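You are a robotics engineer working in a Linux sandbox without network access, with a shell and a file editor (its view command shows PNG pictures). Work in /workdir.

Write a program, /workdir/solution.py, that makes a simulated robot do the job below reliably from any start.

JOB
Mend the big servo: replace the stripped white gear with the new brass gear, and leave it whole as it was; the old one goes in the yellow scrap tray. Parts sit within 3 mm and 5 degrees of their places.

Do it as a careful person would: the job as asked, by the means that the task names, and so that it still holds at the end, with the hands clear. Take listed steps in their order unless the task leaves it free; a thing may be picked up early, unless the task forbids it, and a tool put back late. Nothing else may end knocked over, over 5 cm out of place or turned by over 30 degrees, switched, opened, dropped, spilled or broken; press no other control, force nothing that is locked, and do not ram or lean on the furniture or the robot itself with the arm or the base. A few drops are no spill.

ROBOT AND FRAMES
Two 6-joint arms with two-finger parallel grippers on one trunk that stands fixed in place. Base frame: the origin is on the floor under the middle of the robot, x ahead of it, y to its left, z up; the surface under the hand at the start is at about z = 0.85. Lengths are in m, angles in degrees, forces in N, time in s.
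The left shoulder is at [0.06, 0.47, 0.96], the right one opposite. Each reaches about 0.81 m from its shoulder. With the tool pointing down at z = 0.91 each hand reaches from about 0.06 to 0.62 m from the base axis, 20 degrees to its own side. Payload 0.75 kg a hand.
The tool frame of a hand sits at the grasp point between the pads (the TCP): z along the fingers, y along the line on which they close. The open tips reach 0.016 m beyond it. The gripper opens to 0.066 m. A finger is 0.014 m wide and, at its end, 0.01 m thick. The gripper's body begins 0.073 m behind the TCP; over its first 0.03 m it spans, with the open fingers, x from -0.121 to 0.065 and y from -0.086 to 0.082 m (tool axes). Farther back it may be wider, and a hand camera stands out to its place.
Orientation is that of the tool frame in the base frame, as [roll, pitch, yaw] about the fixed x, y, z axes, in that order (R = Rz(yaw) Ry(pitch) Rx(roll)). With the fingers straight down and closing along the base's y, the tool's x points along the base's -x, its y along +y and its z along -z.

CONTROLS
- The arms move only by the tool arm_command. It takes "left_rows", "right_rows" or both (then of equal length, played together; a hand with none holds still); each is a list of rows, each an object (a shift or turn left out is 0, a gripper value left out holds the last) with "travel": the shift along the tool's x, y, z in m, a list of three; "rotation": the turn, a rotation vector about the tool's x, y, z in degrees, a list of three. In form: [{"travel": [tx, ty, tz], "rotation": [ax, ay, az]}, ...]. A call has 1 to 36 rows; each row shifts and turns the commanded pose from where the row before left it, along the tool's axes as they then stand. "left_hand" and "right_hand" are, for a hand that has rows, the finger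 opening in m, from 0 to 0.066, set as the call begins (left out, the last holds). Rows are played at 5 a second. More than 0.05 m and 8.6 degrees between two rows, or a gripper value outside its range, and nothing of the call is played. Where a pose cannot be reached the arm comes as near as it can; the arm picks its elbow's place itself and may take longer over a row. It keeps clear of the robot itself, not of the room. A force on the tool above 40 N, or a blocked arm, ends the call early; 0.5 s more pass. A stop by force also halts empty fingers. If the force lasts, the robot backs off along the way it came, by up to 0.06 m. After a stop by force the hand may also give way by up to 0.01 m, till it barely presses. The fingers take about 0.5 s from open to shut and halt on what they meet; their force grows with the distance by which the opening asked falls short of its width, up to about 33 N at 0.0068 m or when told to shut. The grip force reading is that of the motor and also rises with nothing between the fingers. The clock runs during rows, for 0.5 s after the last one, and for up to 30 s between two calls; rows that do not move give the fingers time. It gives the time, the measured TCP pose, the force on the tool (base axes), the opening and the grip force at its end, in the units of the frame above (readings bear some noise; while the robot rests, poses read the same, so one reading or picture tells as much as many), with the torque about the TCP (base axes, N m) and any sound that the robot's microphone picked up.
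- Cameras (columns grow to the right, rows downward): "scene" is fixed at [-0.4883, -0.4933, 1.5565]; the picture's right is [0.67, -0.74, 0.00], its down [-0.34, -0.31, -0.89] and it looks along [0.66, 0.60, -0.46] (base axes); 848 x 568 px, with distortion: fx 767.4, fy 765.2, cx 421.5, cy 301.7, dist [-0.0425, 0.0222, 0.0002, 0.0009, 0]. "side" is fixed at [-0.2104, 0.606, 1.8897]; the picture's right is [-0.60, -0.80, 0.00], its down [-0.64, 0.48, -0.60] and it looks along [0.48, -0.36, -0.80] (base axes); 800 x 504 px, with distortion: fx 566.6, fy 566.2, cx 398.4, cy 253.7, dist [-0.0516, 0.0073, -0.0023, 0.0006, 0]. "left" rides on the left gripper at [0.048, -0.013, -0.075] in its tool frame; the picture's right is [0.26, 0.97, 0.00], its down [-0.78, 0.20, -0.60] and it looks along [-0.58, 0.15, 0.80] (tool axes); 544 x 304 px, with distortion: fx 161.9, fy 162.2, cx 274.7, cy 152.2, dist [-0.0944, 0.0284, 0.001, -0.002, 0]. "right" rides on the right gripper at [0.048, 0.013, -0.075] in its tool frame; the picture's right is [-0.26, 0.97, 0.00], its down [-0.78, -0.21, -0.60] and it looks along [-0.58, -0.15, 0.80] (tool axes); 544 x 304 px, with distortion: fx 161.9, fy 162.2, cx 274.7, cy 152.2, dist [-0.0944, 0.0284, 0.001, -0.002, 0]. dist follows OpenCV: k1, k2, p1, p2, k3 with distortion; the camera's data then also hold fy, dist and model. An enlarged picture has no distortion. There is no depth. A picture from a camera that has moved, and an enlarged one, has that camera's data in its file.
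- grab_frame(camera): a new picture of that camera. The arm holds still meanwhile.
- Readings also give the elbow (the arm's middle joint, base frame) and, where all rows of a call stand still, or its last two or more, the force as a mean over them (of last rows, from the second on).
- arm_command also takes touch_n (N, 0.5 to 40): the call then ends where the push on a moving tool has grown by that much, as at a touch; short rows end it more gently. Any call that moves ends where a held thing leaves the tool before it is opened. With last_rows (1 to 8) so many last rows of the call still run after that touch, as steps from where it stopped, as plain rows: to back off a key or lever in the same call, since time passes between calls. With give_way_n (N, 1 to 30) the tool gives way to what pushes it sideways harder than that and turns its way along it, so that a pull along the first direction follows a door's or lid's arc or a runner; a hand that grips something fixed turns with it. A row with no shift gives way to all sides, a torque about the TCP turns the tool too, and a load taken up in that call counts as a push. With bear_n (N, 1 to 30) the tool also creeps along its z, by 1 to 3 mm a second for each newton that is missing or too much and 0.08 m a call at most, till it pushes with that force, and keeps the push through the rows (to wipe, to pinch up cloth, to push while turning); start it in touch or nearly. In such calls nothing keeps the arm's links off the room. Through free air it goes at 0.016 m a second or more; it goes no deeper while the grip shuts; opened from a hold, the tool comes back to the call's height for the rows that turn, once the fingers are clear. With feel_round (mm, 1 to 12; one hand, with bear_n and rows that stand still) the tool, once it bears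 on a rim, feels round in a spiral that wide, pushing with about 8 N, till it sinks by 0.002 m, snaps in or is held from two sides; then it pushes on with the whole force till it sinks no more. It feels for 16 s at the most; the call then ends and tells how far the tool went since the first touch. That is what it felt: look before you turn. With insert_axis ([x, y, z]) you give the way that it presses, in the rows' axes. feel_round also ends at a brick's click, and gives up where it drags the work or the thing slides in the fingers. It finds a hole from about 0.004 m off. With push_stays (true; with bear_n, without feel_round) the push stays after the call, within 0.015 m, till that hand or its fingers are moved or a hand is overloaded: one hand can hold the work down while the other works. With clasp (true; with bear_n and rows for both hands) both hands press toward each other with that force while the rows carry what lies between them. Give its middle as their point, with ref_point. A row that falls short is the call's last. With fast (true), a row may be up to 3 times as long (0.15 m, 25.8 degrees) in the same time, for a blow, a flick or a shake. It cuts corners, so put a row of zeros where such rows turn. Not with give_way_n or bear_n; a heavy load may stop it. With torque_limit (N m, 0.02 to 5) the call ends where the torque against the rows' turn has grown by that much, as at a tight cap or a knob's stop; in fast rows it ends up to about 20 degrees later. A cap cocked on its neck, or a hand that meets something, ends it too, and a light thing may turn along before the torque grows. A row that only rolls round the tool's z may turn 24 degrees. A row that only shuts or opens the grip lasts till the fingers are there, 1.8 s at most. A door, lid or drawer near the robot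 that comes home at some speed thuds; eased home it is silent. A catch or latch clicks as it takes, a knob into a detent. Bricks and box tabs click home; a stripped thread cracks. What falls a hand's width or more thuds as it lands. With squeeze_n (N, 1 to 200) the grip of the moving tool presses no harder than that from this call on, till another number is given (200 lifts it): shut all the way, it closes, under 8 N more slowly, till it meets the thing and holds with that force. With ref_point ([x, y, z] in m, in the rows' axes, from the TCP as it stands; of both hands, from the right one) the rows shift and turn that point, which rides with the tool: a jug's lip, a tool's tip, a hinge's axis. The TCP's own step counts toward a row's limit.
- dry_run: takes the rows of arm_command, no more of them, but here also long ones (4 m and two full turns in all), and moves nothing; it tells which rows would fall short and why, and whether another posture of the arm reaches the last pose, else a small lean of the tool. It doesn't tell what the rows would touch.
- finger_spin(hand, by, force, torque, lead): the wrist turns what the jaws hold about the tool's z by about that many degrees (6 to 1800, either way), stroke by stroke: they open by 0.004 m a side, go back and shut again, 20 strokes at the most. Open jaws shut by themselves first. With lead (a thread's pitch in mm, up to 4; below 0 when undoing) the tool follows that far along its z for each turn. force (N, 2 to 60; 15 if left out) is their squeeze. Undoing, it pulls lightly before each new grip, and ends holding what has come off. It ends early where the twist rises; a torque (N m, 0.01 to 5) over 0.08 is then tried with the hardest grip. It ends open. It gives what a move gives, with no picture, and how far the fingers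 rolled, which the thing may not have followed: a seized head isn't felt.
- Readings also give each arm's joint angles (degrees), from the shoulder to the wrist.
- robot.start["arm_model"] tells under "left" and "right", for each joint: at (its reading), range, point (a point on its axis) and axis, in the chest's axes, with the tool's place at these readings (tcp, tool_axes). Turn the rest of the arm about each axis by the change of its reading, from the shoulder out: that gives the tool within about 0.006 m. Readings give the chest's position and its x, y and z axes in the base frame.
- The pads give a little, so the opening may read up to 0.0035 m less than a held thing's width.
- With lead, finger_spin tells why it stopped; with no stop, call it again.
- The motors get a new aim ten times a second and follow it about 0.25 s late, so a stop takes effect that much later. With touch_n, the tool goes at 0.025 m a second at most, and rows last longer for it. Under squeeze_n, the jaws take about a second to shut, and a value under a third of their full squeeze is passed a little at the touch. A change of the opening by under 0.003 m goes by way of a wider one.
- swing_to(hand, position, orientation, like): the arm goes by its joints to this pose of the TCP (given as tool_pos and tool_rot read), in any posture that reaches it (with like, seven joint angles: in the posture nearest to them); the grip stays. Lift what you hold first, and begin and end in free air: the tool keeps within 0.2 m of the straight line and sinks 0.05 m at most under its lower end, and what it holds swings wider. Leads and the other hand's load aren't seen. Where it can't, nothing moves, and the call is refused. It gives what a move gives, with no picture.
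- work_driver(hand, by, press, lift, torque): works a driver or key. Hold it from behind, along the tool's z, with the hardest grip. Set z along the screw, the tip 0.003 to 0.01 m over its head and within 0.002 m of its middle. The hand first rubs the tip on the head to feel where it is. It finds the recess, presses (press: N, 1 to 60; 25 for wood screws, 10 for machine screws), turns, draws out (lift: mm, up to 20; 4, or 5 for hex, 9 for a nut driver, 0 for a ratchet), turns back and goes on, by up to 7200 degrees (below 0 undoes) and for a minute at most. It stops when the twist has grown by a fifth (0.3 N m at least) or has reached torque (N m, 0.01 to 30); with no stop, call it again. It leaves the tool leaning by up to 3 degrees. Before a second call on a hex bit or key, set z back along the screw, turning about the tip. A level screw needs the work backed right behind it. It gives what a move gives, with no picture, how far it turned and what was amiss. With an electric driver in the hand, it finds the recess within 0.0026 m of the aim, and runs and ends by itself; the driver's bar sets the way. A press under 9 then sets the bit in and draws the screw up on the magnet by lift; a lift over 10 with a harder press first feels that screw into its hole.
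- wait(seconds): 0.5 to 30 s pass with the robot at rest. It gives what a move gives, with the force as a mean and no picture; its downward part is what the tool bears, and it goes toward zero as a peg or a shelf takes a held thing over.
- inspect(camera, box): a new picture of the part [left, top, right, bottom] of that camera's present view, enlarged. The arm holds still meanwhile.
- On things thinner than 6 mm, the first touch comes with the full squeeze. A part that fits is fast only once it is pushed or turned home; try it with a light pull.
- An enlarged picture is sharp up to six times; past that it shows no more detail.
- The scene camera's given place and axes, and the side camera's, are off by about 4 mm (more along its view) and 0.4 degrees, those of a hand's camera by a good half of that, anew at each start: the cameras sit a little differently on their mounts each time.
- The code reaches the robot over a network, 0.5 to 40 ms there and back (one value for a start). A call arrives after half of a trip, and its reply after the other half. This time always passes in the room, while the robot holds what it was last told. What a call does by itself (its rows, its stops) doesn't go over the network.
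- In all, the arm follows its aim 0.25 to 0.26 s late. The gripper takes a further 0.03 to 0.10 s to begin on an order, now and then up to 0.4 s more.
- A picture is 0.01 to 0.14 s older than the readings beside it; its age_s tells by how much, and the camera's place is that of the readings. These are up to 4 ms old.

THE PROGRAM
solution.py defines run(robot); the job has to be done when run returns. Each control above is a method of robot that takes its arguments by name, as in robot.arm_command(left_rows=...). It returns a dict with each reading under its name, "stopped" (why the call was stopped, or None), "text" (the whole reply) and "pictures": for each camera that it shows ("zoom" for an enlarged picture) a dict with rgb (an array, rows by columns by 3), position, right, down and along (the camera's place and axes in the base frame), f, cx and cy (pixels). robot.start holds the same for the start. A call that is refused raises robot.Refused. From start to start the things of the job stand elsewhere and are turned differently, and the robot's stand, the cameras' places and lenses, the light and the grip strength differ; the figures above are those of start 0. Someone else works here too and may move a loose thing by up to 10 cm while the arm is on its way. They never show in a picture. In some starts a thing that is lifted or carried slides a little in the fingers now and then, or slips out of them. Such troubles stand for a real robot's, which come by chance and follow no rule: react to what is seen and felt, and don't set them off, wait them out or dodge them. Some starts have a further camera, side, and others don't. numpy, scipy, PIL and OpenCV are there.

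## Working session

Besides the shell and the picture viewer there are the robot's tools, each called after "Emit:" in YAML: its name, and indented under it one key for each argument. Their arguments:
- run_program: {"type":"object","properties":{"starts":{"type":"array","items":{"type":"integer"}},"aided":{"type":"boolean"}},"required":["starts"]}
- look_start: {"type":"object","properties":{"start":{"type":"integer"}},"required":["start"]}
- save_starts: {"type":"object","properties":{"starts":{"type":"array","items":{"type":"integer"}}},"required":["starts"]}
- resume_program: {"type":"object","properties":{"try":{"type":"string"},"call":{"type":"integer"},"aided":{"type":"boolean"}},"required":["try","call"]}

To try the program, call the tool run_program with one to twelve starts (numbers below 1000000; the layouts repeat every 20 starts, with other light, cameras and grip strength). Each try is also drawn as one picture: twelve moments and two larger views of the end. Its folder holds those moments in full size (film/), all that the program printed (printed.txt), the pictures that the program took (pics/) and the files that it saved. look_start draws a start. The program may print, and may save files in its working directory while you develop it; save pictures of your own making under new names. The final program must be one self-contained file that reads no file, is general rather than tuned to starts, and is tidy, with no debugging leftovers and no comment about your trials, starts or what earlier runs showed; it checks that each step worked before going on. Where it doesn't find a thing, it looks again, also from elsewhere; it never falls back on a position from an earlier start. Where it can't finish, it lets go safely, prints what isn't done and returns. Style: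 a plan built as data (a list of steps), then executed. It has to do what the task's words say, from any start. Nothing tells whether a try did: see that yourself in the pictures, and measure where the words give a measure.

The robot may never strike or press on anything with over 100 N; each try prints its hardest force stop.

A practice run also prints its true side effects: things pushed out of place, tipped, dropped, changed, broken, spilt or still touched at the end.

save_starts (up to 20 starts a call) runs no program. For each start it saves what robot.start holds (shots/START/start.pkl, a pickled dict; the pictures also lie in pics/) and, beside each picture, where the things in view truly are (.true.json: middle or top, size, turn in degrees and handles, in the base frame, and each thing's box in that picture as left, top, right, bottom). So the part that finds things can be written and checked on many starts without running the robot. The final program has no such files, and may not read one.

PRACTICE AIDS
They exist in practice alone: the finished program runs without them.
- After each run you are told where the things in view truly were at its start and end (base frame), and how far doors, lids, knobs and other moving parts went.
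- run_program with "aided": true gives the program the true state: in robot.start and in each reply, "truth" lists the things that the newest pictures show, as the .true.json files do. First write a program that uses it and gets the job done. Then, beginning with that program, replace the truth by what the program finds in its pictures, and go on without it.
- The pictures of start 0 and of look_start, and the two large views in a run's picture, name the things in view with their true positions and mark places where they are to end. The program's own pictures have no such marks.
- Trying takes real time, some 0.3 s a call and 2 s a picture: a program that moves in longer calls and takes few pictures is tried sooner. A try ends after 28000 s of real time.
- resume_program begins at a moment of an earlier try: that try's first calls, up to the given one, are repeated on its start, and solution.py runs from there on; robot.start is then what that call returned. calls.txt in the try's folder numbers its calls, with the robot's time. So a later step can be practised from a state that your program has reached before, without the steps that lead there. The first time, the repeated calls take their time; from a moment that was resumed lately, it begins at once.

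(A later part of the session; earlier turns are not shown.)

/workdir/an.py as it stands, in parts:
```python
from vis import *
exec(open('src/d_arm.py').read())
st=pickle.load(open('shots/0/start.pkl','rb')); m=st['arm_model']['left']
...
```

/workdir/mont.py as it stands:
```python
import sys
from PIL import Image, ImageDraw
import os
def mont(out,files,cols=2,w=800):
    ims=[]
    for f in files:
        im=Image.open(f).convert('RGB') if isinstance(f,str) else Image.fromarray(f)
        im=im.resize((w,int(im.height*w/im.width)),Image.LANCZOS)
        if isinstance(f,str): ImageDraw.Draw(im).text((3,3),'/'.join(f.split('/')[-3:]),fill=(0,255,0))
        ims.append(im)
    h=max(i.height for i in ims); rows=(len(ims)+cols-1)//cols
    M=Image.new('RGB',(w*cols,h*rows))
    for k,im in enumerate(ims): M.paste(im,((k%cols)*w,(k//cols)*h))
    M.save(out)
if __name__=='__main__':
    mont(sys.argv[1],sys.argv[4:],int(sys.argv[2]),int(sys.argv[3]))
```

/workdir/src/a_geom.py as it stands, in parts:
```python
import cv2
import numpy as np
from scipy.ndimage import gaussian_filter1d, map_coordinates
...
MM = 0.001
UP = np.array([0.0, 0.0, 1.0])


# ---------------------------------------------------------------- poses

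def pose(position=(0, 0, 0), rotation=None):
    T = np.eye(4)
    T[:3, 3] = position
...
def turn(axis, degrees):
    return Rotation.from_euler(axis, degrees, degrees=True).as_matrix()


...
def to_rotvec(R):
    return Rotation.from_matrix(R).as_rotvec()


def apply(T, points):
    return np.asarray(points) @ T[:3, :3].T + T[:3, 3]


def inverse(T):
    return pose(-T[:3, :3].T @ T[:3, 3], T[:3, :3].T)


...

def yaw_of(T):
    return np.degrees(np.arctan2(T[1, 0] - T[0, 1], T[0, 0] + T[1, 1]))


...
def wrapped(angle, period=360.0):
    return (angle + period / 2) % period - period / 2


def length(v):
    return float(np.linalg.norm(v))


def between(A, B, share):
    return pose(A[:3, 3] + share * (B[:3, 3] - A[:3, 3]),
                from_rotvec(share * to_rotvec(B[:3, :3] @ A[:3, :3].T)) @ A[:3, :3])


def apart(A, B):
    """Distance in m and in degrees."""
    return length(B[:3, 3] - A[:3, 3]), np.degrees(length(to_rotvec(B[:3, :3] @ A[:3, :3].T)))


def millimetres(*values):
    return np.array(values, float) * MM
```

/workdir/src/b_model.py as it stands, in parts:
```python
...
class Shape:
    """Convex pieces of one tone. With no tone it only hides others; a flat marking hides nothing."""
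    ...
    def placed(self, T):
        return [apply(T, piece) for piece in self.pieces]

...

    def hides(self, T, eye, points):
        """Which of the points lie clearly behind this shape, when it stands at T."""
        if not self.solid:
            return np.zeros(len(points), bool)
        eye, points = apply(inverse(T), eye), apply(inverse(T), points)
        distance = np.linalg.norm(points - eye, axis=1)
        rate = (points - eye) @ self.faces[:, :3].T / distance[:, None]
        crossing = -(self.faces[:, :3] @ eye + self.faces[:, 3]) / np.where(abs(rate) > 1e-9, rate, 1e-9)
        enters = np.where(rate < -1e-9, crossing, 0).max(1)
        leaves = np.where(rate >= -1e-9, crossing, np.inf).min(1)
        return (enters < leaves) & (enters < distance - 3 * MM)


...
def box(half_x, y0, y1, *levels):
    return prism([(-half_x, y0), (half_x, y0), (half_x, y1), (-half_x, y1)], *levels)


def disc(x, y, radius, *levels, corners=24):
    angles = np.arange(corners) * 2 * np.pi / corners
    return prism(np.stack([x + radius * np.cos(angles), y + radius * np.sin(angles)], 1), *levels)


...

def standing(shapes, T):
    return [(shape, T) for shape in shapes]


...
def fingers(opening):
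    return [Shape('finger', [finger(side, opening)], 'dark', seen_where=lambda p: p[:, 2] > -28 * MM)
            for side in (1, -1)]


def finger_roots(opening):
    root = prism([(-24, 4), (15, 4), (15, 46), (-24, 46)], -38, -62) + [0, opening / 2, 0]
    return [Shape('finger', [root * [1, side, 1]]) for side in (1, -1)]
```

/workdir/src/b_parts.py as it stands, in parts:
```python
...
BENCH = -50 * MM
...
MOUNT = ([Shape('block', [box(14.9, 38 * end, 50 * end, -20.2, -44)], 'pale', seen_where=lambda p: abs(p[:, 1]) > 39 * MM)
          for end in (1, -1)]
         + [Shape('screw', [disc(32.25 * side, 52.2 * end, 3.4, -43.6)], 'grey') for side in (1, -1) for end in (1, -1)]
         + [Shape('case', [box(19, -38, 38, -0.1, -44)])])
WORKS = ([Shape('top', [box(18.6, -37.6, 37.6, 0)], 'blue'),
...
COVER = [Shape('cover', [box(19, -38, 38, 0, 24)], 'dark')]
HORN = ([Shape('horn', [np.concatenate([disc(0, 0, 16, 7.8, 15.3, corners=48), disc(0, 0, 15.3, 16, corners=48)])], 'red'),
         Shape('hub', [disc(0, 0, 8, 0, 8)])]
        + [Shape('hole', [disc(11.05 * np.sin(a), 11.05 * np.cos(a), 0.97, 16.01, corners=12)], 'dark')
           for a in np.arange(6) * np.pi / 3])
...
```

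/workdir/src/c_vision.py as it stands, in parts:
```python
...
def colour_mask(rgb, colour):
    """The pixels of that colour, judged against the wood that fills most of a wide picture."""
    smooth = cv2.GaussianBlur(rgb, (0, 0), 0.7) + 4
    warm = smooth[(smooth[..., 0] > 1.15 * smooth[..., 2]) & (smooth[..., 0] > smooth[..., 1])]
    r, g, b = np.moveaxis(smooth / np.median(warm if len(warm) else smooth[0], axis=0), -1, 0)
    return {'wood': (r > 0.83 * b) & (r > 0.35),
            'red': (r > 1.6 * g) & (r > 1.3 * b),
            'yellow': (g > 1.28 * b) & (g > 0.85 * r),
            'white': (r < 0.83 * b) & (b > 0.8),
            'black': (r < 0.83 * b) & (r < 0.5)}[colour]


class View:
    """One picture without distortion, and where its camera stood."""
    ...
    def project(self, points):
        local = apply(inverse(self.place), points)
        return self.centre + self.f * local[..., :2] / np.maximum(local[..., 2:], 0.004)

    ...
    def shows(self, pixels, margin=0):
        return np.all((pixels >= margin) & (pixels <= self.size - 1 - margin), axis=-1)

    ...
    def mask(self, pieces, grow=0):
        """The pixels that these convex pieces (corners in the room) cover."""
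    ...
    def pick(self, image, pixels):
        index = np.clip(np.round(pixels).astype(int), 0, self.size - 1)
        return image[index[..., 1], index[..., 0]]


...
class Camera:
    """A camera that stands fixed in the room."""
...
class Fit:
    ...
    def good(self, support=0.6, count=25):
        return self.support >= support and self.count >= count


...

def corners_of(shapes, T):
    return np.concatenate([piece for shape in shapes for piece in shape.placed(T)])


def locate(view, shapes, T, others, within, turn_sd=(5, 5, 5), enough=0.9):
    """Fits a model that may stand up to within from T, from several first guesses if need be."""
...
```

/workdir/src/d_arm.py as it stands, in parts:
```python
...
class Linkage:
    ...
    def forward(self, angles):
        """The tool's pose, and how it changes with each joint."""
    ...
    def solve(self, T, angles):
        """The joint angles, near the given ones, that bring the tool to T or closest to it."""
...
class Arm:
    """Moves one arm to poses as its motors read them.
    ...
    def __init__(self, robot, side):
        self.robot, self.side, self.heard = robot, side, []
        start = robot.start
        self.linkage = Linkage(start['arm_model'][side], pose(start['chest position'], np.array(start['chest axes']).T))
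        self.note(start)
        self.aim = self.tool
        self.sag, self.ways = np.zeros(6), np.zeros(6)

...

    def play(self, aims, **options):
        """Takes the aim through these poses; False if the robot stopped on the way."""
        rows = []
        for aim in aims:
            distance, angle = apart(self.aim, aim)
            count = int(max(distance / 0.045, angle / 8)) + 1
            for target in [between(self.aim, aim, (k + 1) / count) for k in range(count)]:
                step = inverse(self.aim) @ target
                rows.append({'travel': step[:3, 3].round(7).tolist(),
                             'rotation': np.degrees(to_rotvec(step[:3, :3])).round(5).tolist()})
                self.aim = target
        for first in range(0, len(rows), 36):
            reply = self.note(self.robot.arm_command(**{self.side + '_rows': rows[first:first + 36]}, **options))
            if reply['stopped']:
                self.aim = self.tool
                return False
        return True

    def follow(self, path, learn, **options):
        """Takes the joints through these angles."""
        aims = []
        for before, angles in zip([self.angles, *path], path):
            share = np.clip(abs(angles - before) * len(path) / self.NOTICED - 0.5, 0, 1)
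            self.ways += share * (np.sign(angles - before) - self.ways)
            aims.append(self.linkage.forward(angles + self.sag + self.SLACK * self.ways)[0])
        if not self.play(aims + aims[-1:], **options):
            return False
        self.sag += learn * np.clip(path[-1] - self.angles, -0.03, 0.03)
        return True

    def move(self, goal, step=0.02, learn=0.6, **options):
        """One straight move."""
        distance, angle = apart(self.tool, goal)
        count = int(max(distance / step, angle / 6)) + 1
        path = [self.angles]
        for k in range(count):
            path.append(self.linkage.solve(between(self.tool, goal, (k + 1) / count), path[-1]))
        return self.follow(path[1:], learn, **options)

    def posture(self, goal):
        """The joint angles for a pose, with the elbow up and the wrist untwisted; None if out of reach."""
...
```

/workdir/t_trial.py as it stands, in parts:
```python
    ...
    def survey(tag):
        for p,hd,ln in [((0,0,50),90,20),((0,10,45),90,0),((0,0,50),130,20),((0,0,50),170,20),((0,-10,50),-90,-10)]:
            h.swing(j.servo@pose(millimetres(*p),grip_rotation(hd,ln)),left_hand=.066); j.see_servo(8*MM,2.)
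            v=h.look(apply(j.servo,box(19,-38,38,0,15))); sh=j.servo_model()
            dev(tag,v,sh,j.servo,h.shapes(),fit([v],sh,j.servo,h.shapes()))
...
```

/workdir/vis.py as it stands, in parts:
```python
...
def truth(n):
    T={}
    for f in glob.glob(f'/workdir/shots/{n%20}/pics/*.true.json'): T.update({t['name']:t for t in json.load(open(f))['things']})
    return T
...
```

View /workdir/v/a.png

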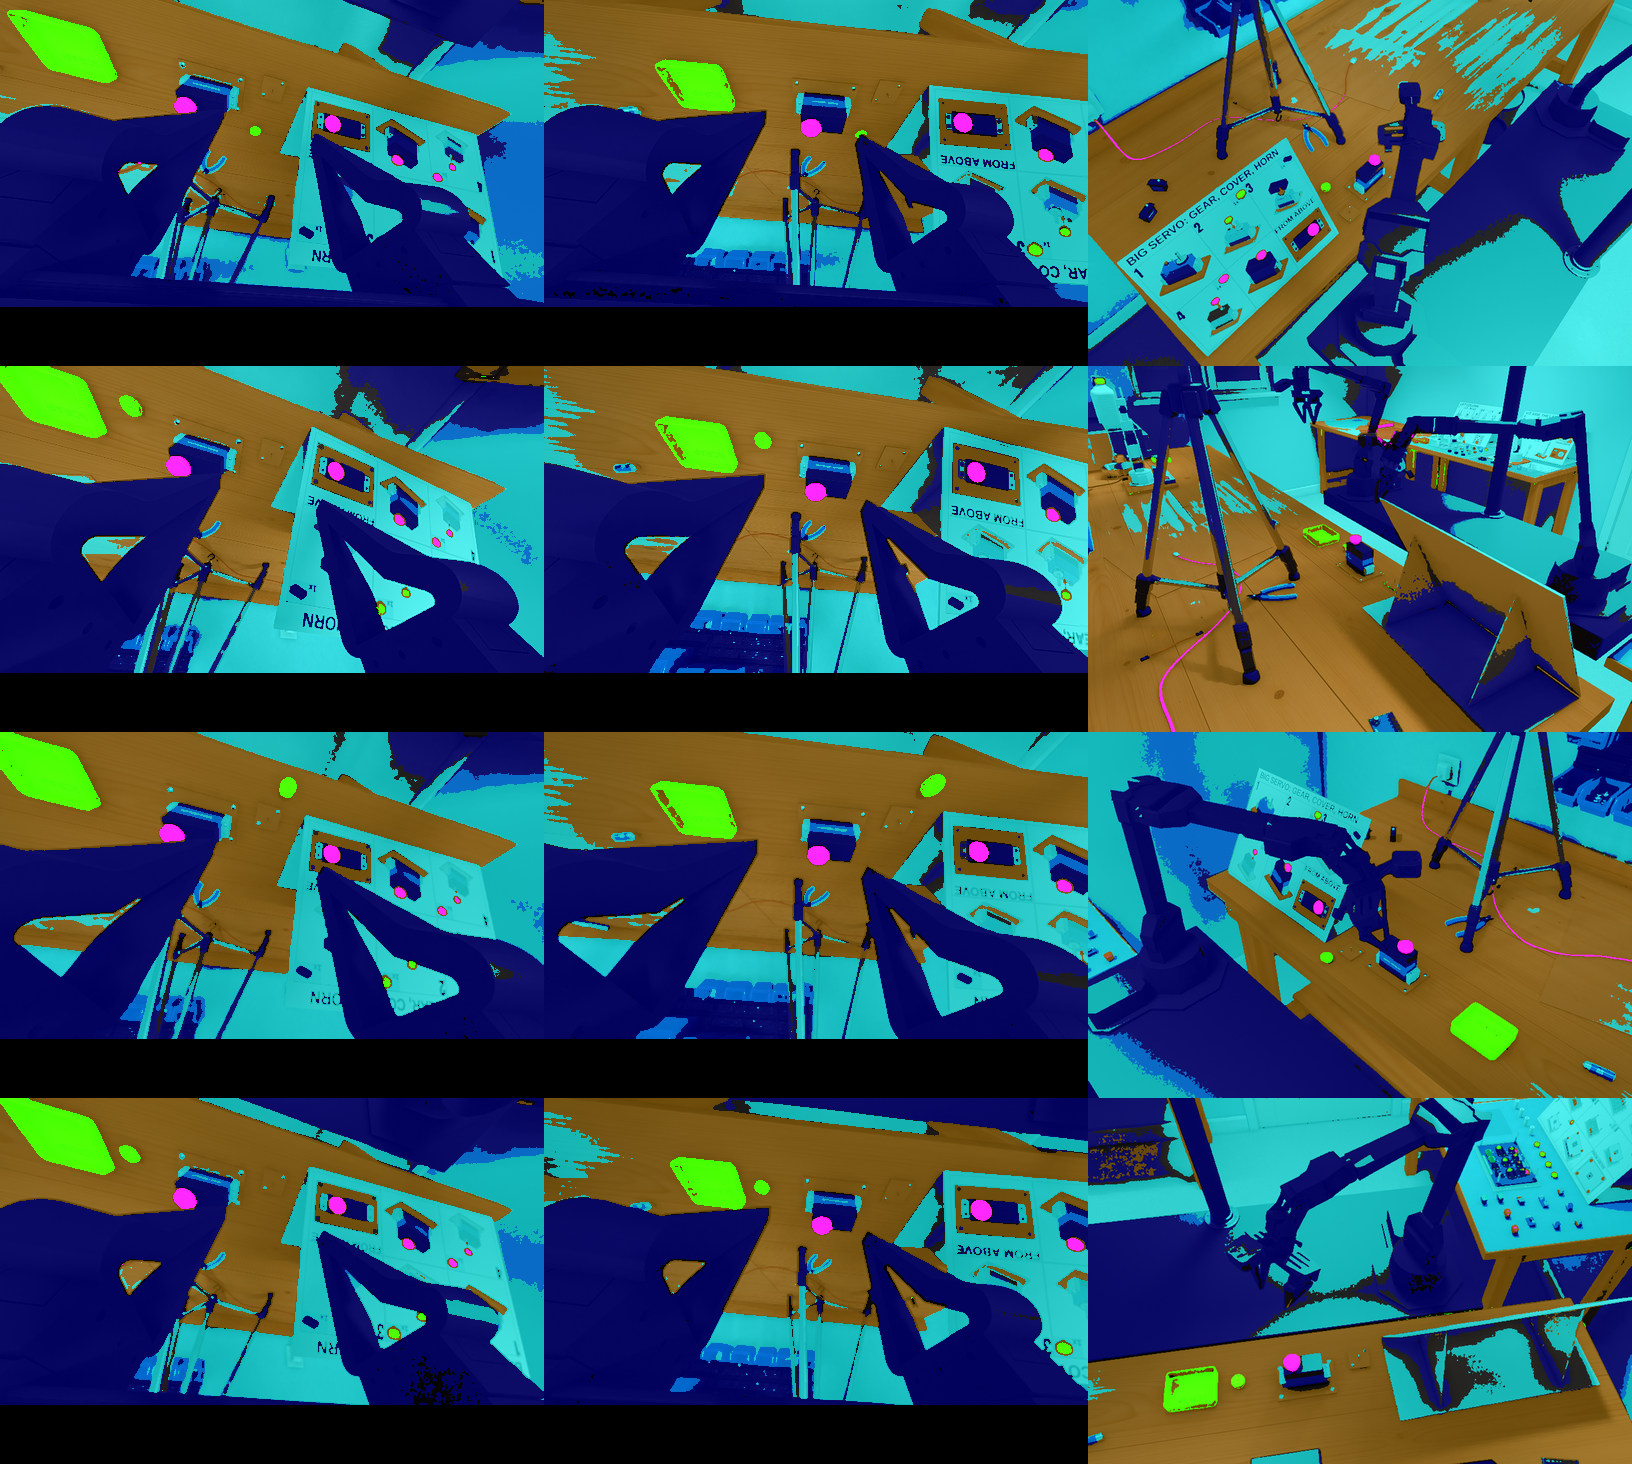

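```bash
cd /workdir && python3 - <<'E'
import sys; sys.path.insert(0,'/workdir')
from vis import *
for n in range(20):
    s=pickle.load(open(f'shots/{n}/start.pkl','rb')); c=np.array(truth(n)['black gear cover']['centre'])
    print(n,np.array(s['left_tool_pos']),np.array(s['left_tool_pos'])-c,np.array(s['left_tool_rot']).round(),np.array(s['right_tool_pos']),list(s['pictures']))
class R: start=s
a=Arm(R,'left'); print(np.degrees(a.linkage.limits)); print(a.linkage.points*1000); print(a.tool[:3,3])
E
grep -rh "heard\|stopped" runs/*/printed.txt runs/*/log.txt | grep -o "heard[^]]*" | sort | uniq -c | sort -rn | head
```

```text
0 [ 0.31  0.28  1.10] [-0.05  0.10  0.19] [ 180.00   -0.00 -180.00] [ 0.30 -0.47  1.16] ['scene', 'right', 'left', 'side']
1 [ 0.31  0.18  1.14] [ 0.00  0.10  0.22] [179.00  -0.00 180.00] [ 0.27 -0.10  1.10] ['scene', 'right', 'left', 'side']
2 [ 0.30  0.18  1.10] [-0.05  0.10  0.19] [180.00  -0.00 180.00] [ 0.28 -0.07  1.10] ['scene', 'right', 'left', 'side']
3 [ 0.26  0.13  1.13] [-0.15  0.05  0.22] [180.00  -0.00 180.00] [ 0.27 -0.11  1.10] ['scene', 'right', 'left', 'side']
4 [ 0.33  0.42  1.10] [-0.02  0.19  0.19] [180.00  -0.00 180.00] [ 0.30 -0.47  1.16] ['scene', 'right', 'left', 'side']
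5 [ 0.29  0.30  1.18] [-0.17  0.07  0.26] [180.00  -0.00 180.00] [ 0.30 -0.47  1.16] ['scene', 'right', 'left', 'side']
6 [ 0.36  0.36  1.13] [ 0.00  0.18  0.21] [ 180.00   -0.00 -180.00] [ 0.30 -0.47  1.16] ['scene', 'right', 'left', 'side']
7 [ 0.31  0.17  1.10] [-0.09  0.09  0.19] [180.00  -0.00 180.00] [ 0.27 -0.09  1.10] ['scene', 'right', 'left', 'side']
8 [ 0.27  0.11  1.10] [-0.09  0.03  0.19] [ 180.00   -0.00 -180.00] [ 0.27 -0.11  1.10] ['scene', 'right', 'left', 'side']
9 [ 0.27  0.11  1.10] [-0.18  0.03  0.18] [179.00  -0.00 180.00] [ 0.27 -0.12  1.14] ['scene', 'right', 'left', 'side']
10 [ 0.31  0.18  1.10] [-0.05  0.05  0.19] [180.00  -0.00 180.00] [ 0.28 -0.09  1.10] ['scene', 'right', 'left', 'side']
11 [ 0.35  0.29  1.10] [-0.05  0.11  0.19] [ 180.00   -0.00 -180.00] [ 0.29 -0.04  1.10] ['scene', 'right', 'left', 'side']
12 [ 0.32  0.27  1.10] [-0.04  0.14  0.19] [180.00  -0.00 180.00] [ 0.29 -0.04  1.10] ['scene', 'right', 'left', 'side']
13 [ 0.27  0.10  1.13] [-0.18  0.02  0.22] [179.00  -0.00 180.00] [ 0.27 -0.10  1.10] ['scene', 'right', 'left', 'side']
14 [ 0.29  0.20  1.13] [-0.11  0.07  0.22] [ 180.00   -0.00 -180.00] [ 0.29 -0.05  1.10] ['scene', 'right', 'left', 'side']
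15 [ 0.26  0.12  1.12] [-0.14  0.04  0.21] [179.00  -0.00 180.00] [ 0.27 -0.11  1.10] ['scene', 'right', 'left', 'side']
16 [ 0.31  0.34  1.12] [ 0.00  0.16  0.21] [180.00  -0.00 180.00] [ 0.29 -0.03  1.10] ['scene', 'right', 'left', 'side']
17 [ 0.26  0.12  1.10] [-0.14  0.04  0.19] [ 179.00   -0.00 -180.00] [ 0.27 -0.12  1.10] ['scene', 'right', 'left', 'side']
18 [ 0.31  0.28  1.15] [-0.04  0.10  0.24] [180.00  -0.00 180.00] [ 0.30 -0.47  1.16] ['scene', 'right', 'left', 'side']
19 [ 0.31  0.17  1.10] [-0.04  0.09  0.19] [179.00  -0.00 180.00] [ 0.28 -0.09  1.10] ['scene', 'right', 'left', 'side']
[[-175.00  175.00]
 [-104.00   70.00]
 [   2.00  178.00]
 [-175.00  175.00]
 [-105.00  126.00]
 [-175.00  175.00]]
[[   60.19   469.99   911.80]
 [   60.19   469.99   959.90]
 [  124.28   393.18  1248.90]
 [  250.75   241.55  1280.70]
 [  313.93   165.74  1296.60]
 [  313.03   166.74  1191.80]]
[ 0.31  0.17  1.10]
      8 heard: pop'
```

```bash
cd /workdir && cp -r src src_old && python3 - <<'E'
s=open('src/a_geom.py').read()
s=s.replace('''UP = np.array([0.0, 0.0, 1.0])

''','''UP = np.array([0.0, 0.0, 1.0])


class Trouble(Exception):
    """Something did not work out."""

''')
s=s.replace('import cv2\n','from itertools import product\n\nimport cv2\n')
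s=s.replace('''def yaw_of(T):''','''def toward(heading):
    return turn('z', heading)[:, 0]


def yaw_of(T):''')
open('src/a_geom.py','w').write(s)

s=open('src/b_model.py').read()
s=s.replace('''    def hides(self''','''    def gap(self, T, points):
        """How far the points lie outside this shape, when it stands at T."""
        return (apply(inverse(T), points) @ self.faces[:, :3].T + self.faces[:, 3]).max(-1)

    def hides(self''')
s=s.replace('''def standing(shapes, T):
    return [(shape, T) for shape in shapes]
''','''def lattice(xs, ys, zs):
    return np.array(list(product(xs, ys, zs)), float) * MM


def standing(shapes, T):
    return [(shape, T) for shape in shapes]


def corners_of(shapes, T=np.eye(4)):
    return np.concatenate([piece for shape in shapes for piece in shape.placed(T)])


def pieces_of(pairs):
    return [piece for shape, T in pairs for piece in shape.placed(T)]
''')
s=s.replace('''-38, -62) + [0, opening / 2, 0]
    return [Shape('finger', [root * [1, side, 1]]) for side in (1, -1)]
''','''-38, -62) + [0, opening / 2, 0]
    return [Shape('finger', [root * [1, side, 1]]) for side in (1, -1)]


def hand_skin(opening):
    """Points all over the fingers, their rail, the camera, the motor and the wrist."""
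    tip, knuckle = lattice((-6, 6), (0, 4), (0,)), lattice((-37, 22), (5, 27), (-62,))
    one = np.concatenate([tip + share * (knuckle - tip) for share in np.linspace(0, 1, 7)]) + [0, opening / 2, 0]
    return np.concatenate([one, one * [1, -1, 1],
                           lattice((-30, 28), (-86, -57, -28, 0, 28, 57, 86), (-85, -120)),
                           lattice((65,), (-35, -10, 15), (-90, -112)),
                           lattice((-70, -100, -128), (-28, 0, 28), (-115, -165)),
                           disc(0, 0, 38, -170, -245, corners=8)])
''')
open('src/b_model.py','w').write(s)

s=open('src/b_parts.py').read()
s=s.replace('''Shape('case', [box(19, -38, 38, -0.1, -44)])])''','''Shape('case', [box(19, -38, 38, -0.1, -44)]), Shape('plate', [box(38, -58, 58, -44, -50)])])''')
s=s.rstrip()+'''
TRAY = [Shape('tray', [box(40, -50, 50, 0, 25)], 'brass')]
TRAY_FLOOR = 4 * MM
TRAY_WALLS = ([Shape('wall', [lattice((37 * side, 40 * side), (-50, 50), (0, 25))]) for side in (1, -1)]
              + [Shape('wall', [box(40, 47 * end, 50 * end, 0, 25)]) for end in (1, -1)])


'''
open('src/b_parts.py','w').write(s)

s=open('src/c_vision.py').read()
s=s.replace('''def corners_of(shapes, T):
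    return np.concatenate([piece for shape in shapes for piece in shape.placed(T)])


''','')
s=s.replace("'wood': (r > 0.83 * b)","'wood': (r > 0.8 * b)")
open('src/c_vision.py','w').write(s)

s=open('src/d_arm.py').read()
a=s.index('    def play(self'); 
s=s[:a]+'''    def play(self, aims, **options):
        """Takes the aim through these poses."""
        rows = []
        for aim in aims:
            distance, angle = apart(self.aim, aim)
            count = int(max(distance / 0.045, angle / 8)) + 1
            for target in [between(self.aim, aim, (k + 1) / count) for k in range(count)]:
                step = inverse(self.aim) @ target
                rows.append({'travel': step[:3, 3].round(7).tolist(),
                             'rotation': np.degrees(to_rotvec(step[:3, :3])).round(5).tolist()})
                self.aim = target
        for first in range(0, len(rows), 36):
            reply = self.note(self.robot.arm_command(**{self.side + '_rows': rows[first:first + 36]}, **options))
            if reply['stopped']:
                self.aim = self.tool
                raise Trouble(f'the {self.side} arm stopped: {reply["stopped"]}')

    def follow(self, poses, learn=0.6, **options):
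        """Takes the tool through these poses."""
        aims, angles = [], self.angles
        for T in poses:
            before, angles = angles, self.linkage.solve(T, angles)
            share = np.clip(abs(angles - before) * len(poses) / self.NOTICED - 0.5, 0, 1)
            self.ways += share * (np.sign(angles - before) - self.ways)
            aims.append(self.linkage.forward(angles + self.sag + self.SLACK * self.ways)[0])
        self.play(aims + aims[-1:], **options)
        self.sag += learn * np.clip(angles - self.angles, -0.03, 0.03)

    def bearing(self, T):
        out = T[..., :2, 3] - self.shoulder[:2]
        return np.degrees(np.arctan2(out[..., 1], out[..., 0]))

    def roll(self, T):
        """Roughly the last joint's angle with the tool at T."""
        return wrapped(np.degrees(np.arctan2(-T[..., 0, 1], T[..., 1, 1])) - self.bearing(T))

    def course(self, A, B, step=0.02):
        """Poses along the straight way from A to B; the wrist rolls round the side on which it has no stop."""
        spin = self.roll(B) - self.roll(A) + wrapped(self.bearing(B) - self.bearing(A))
        unspun = pose(B[:3, 3], turn('z', -spin) @ B[:3, :3])
        distance, angle = apart(A, unspun)
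        count = int(max(distance / step, np.hypot(angle, spin) / 6)) + 1
        poses = [between(A, unspun, (k + 1) / count) for k in range(count)]
        return [pose(T[:3, 3], turn('z', spin * (k + 1) / count) @ T[:3, :3]) for k, T in enumerate(poses)]


'''
s=s.replace("        self.note(start)\n        self.aim","        self.shoulder = self.linkage.points[1]\n        self.note(start)\n        self.aim")
open('src/d_arm.py','w').write(s)
E
cat > src/e_hand.py <<'E'
# ---------------------------------------------------------------- the working hand

TIPS = pose(millimetres(3, -1.3, 16))
WRIST = millimetres(0, 0, -216)
WIDE_OPEN = 0.066


def grip_rotation(heading, lean):
    """Fingers down, the camera's side toward the heading, and the wrist leaning that way (or back, below 0)."""
    return turn('z', heading) @ turn('y', lean) @ np.diag([1.0, -1.0, -1.0])


class Hand:
    """The left hand, moved by its grip frame. What its camera sees corrects what the motors read."""

    def __init__(self, robot):
        self.arm, self.camera = Arm(robot, 'left'), Camera(robot, 'left')
        self.mount = inverse(self.arm.tool) @ self.camera.place
        self.tips, self.offset, self.twist = TIPS, np.zeros(3), np.eye(3)

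    @property
    def pose(self):
        T = self.arm.tool @ self.tips
        return pose(T[:3, 3] + self.offset, self.twist @ T[:3, :3])

    @property
    def eye(self):
        return self.pose @ inverse(self.tips) @ self.mount

    def as_read(self, G):
        return pose(G[:3, 3] - self.offset, self.twist.T @ G[:3, :3]) @ inverse(self.tips)

    def correct(self, seen, true):
        """Takes up the error by which a fixed thing was seen off its place."""
        G, T = true @ inverse(seen) @ self.pose, self.arm.tool @ self.tips
        self.offset, self.twist = G[:3, 3] - T[:3, 3], G[:3, :3] @ T[:3, :3].T

    def shapes(self):
        return standing(fingers(self.arm.opening) + finger_roots(self.arm.opening), self.pose)

    def look(self, points=None, zoom=6.0):
        self.camera.place = self.eye
        return self.camera.look(points, zoom)

    def calibrate(self):
        """Measures where the fingertips lie before the camera."""
        shapes = fingers(self.arm.opening)
        found = locate(self.look(corners_of(shapes, self.pose), 2), shapes, self.pose, [], 8 * MM, (0.1, 0.1, 0.1), 0.8)
        if not found.good(0.6):
            raise Trouble('the fingertips were not made out')
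        self.tips = self.tips @ inverse(self.pose) @ found.T

    def stretch(self, grips):
        """How hard it is for the arm to hold each of these poses; 0 is at ease."""
        wrists = grips[:, :3, :3] @ WRIST + grips[:, :3, 3] - self.offset
        too_far = np.linalg.norm(wrists - self.arm.shoulder, axis=1) - 0.57
        too_twisted = abs(self.arm.roll(grips)) - 155
        return (np.maximum(too_far, 0) / (3 * MM)) ** 2 + np.maximum(too_twisted, 0) ** 2

    def follow(self, grips, **options):
        self.arm.follow([self.as_read(G) for G in grips], **options)

    def move(self, G, step=0.02, **options):
        self.follow(self.arm.course(self.pose, G, step), **options)

    def reach(self, G, within=1.0 * MM, tries=4, **options):
        """Moves, and corrects until the hand is there; height may be off three times as far."""
        for _ in range(tries):
            miss = G[:3, 3] - self.pose[:3, 3]
            if length(miss[:2]) < within and abs(miss[2]) < 3 * within and apart(G, self.pose)[1] < 1:
                return
            self.move(G, **options)

    def open_to(self, opening, rows=3):
        self.arm.play([self.arm.aim] * rows, left_hand=min(opening, WIDE_OPEN))


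E
cat > src/f_bench.py <<'E'
# ---------------------------------------------------------------- room on the bench

class Bench:
    """A map of the bench top round the servo. Whatever hides its wood is taken to be tall."""

    CELL, SPAN = 5 * MM, 0.4

    def __init__(self, servo):
        self.level = servo[2, 3] + BENCH
        self.corner = servo[:2, 3] - self.SPAN
        steps = np.arange(0, 2 * self.SPAN, self.CELL)
        xs, ys = np.meshgrid(self.corner[0] + steps, self.corner[1] + steps, indexing='ij')
        self.cells = np.stack([xs, ys, np.full_like(xs, self.level)], -1)
        self.wood, self.other = np.zeros((2, *xs.shape), bool)
        self.room = self.bare = np.full(xs.shape, self.SPAN)

    def note(self, view, known):
        """Adds what a wide picture shows, but for what lies behind the known shapes."""
        pixels = view.project(self.cells)
        seen = view.shows(pixels, 2) & ~view.pick(view.mask(pieces_of(known), 5), pixels)
        wood = view.pick(colour_mask(view.rgb, 'wood'), pixels)
        self.wood |= seen & wood
        self.other |= seen & ~wood
        front = int(np.median(np.argmax(self.wood, 0)[self.wood.any(0)]))
        tall = binary_closing(binary_opening(self.other, np.ones((3, 3))), np.ones((7, 7)))
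        tall[:front + 3] = False
        self.room = (distance_transform_edt(~tall) - distance_transform_edt(tall)) * self.CELL
        self.bare = distance_transform_edt(self.wood & ~self.other) * self.CELL

    def at(self, layer, points):
        index = np.clip(np.round((points[..., :2] - self.corner) / self.CELL).astype(int), 0, len(layer) - 1)
        return layer[index[..., 0], index[..., 1]]

    def crowding(self, poses, points, known, margin):
        """How badly points that ride with each pose crowd the bench and what stands on it; 0 is at ease."""
        points = np.einsum('gij,pj->gpi', poses[:, :3, :3], points) + poses[:, None, :3, 3]
        gaps = np.min([shape.gap(T, points).min(1) for shape, T in known if shape.solid], 0)
        lacks = [(30 * MM - self.at(self.room, points).min(1)) / (4 * MM),
                 (self.level + 3 * MM - points[..., 2].min(1)) / (0.4 * MM),
                 (margin - gaps) / (0.08 * margin)]
        return (np.maximum(lacks, 0) ** 2).sum(0)


E
sed -i 's/^from scipy.ndimage import .*/from scipy.ndimage import binary_closing, binary_opening, distance_transform_edt, gaussian_filter1d, map_coordinates/' src/a_geom.py
cat > /tmp/s.py <<'E'
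import sys; sys.path.insert(0,'/workdir')
from vis import *
rows=[]
for n in (6,9,14,16):
    D=pickle.load(open(f'runs/021_start{n}/survey.pkl','rb')); S=D['servo']; B=Bench(S)
    for k in (1,3):
        d=D['views'][k]; v=View(d,d['place'])
        known=standing(fingers(d['op'])+finger_roots(d['op']),d['G'])+standing(MOUNT+COVER,S)+standing(HORN,S@pose(millimetres(0,-19,26.5)))
        B.note(v,known); im=v.rgb.copy(); im[v.mask(pieces_of(known),5)]+=[0,60,0]; rows.append(im.clip(0,255).astype(np.uint8))
    im=np.stack([B.other*255,B.wood*120,(B.room<0)*255],-1).astype(np.uint8)[::-1,::-1]; rows.append(cv2.resize(im,(544,304*1),interpolation=0))
mont('v/a.png',rows,3,544)
E
rm src/g_job.py; python3 /tmp/s.py
```

```text
(no output)
```

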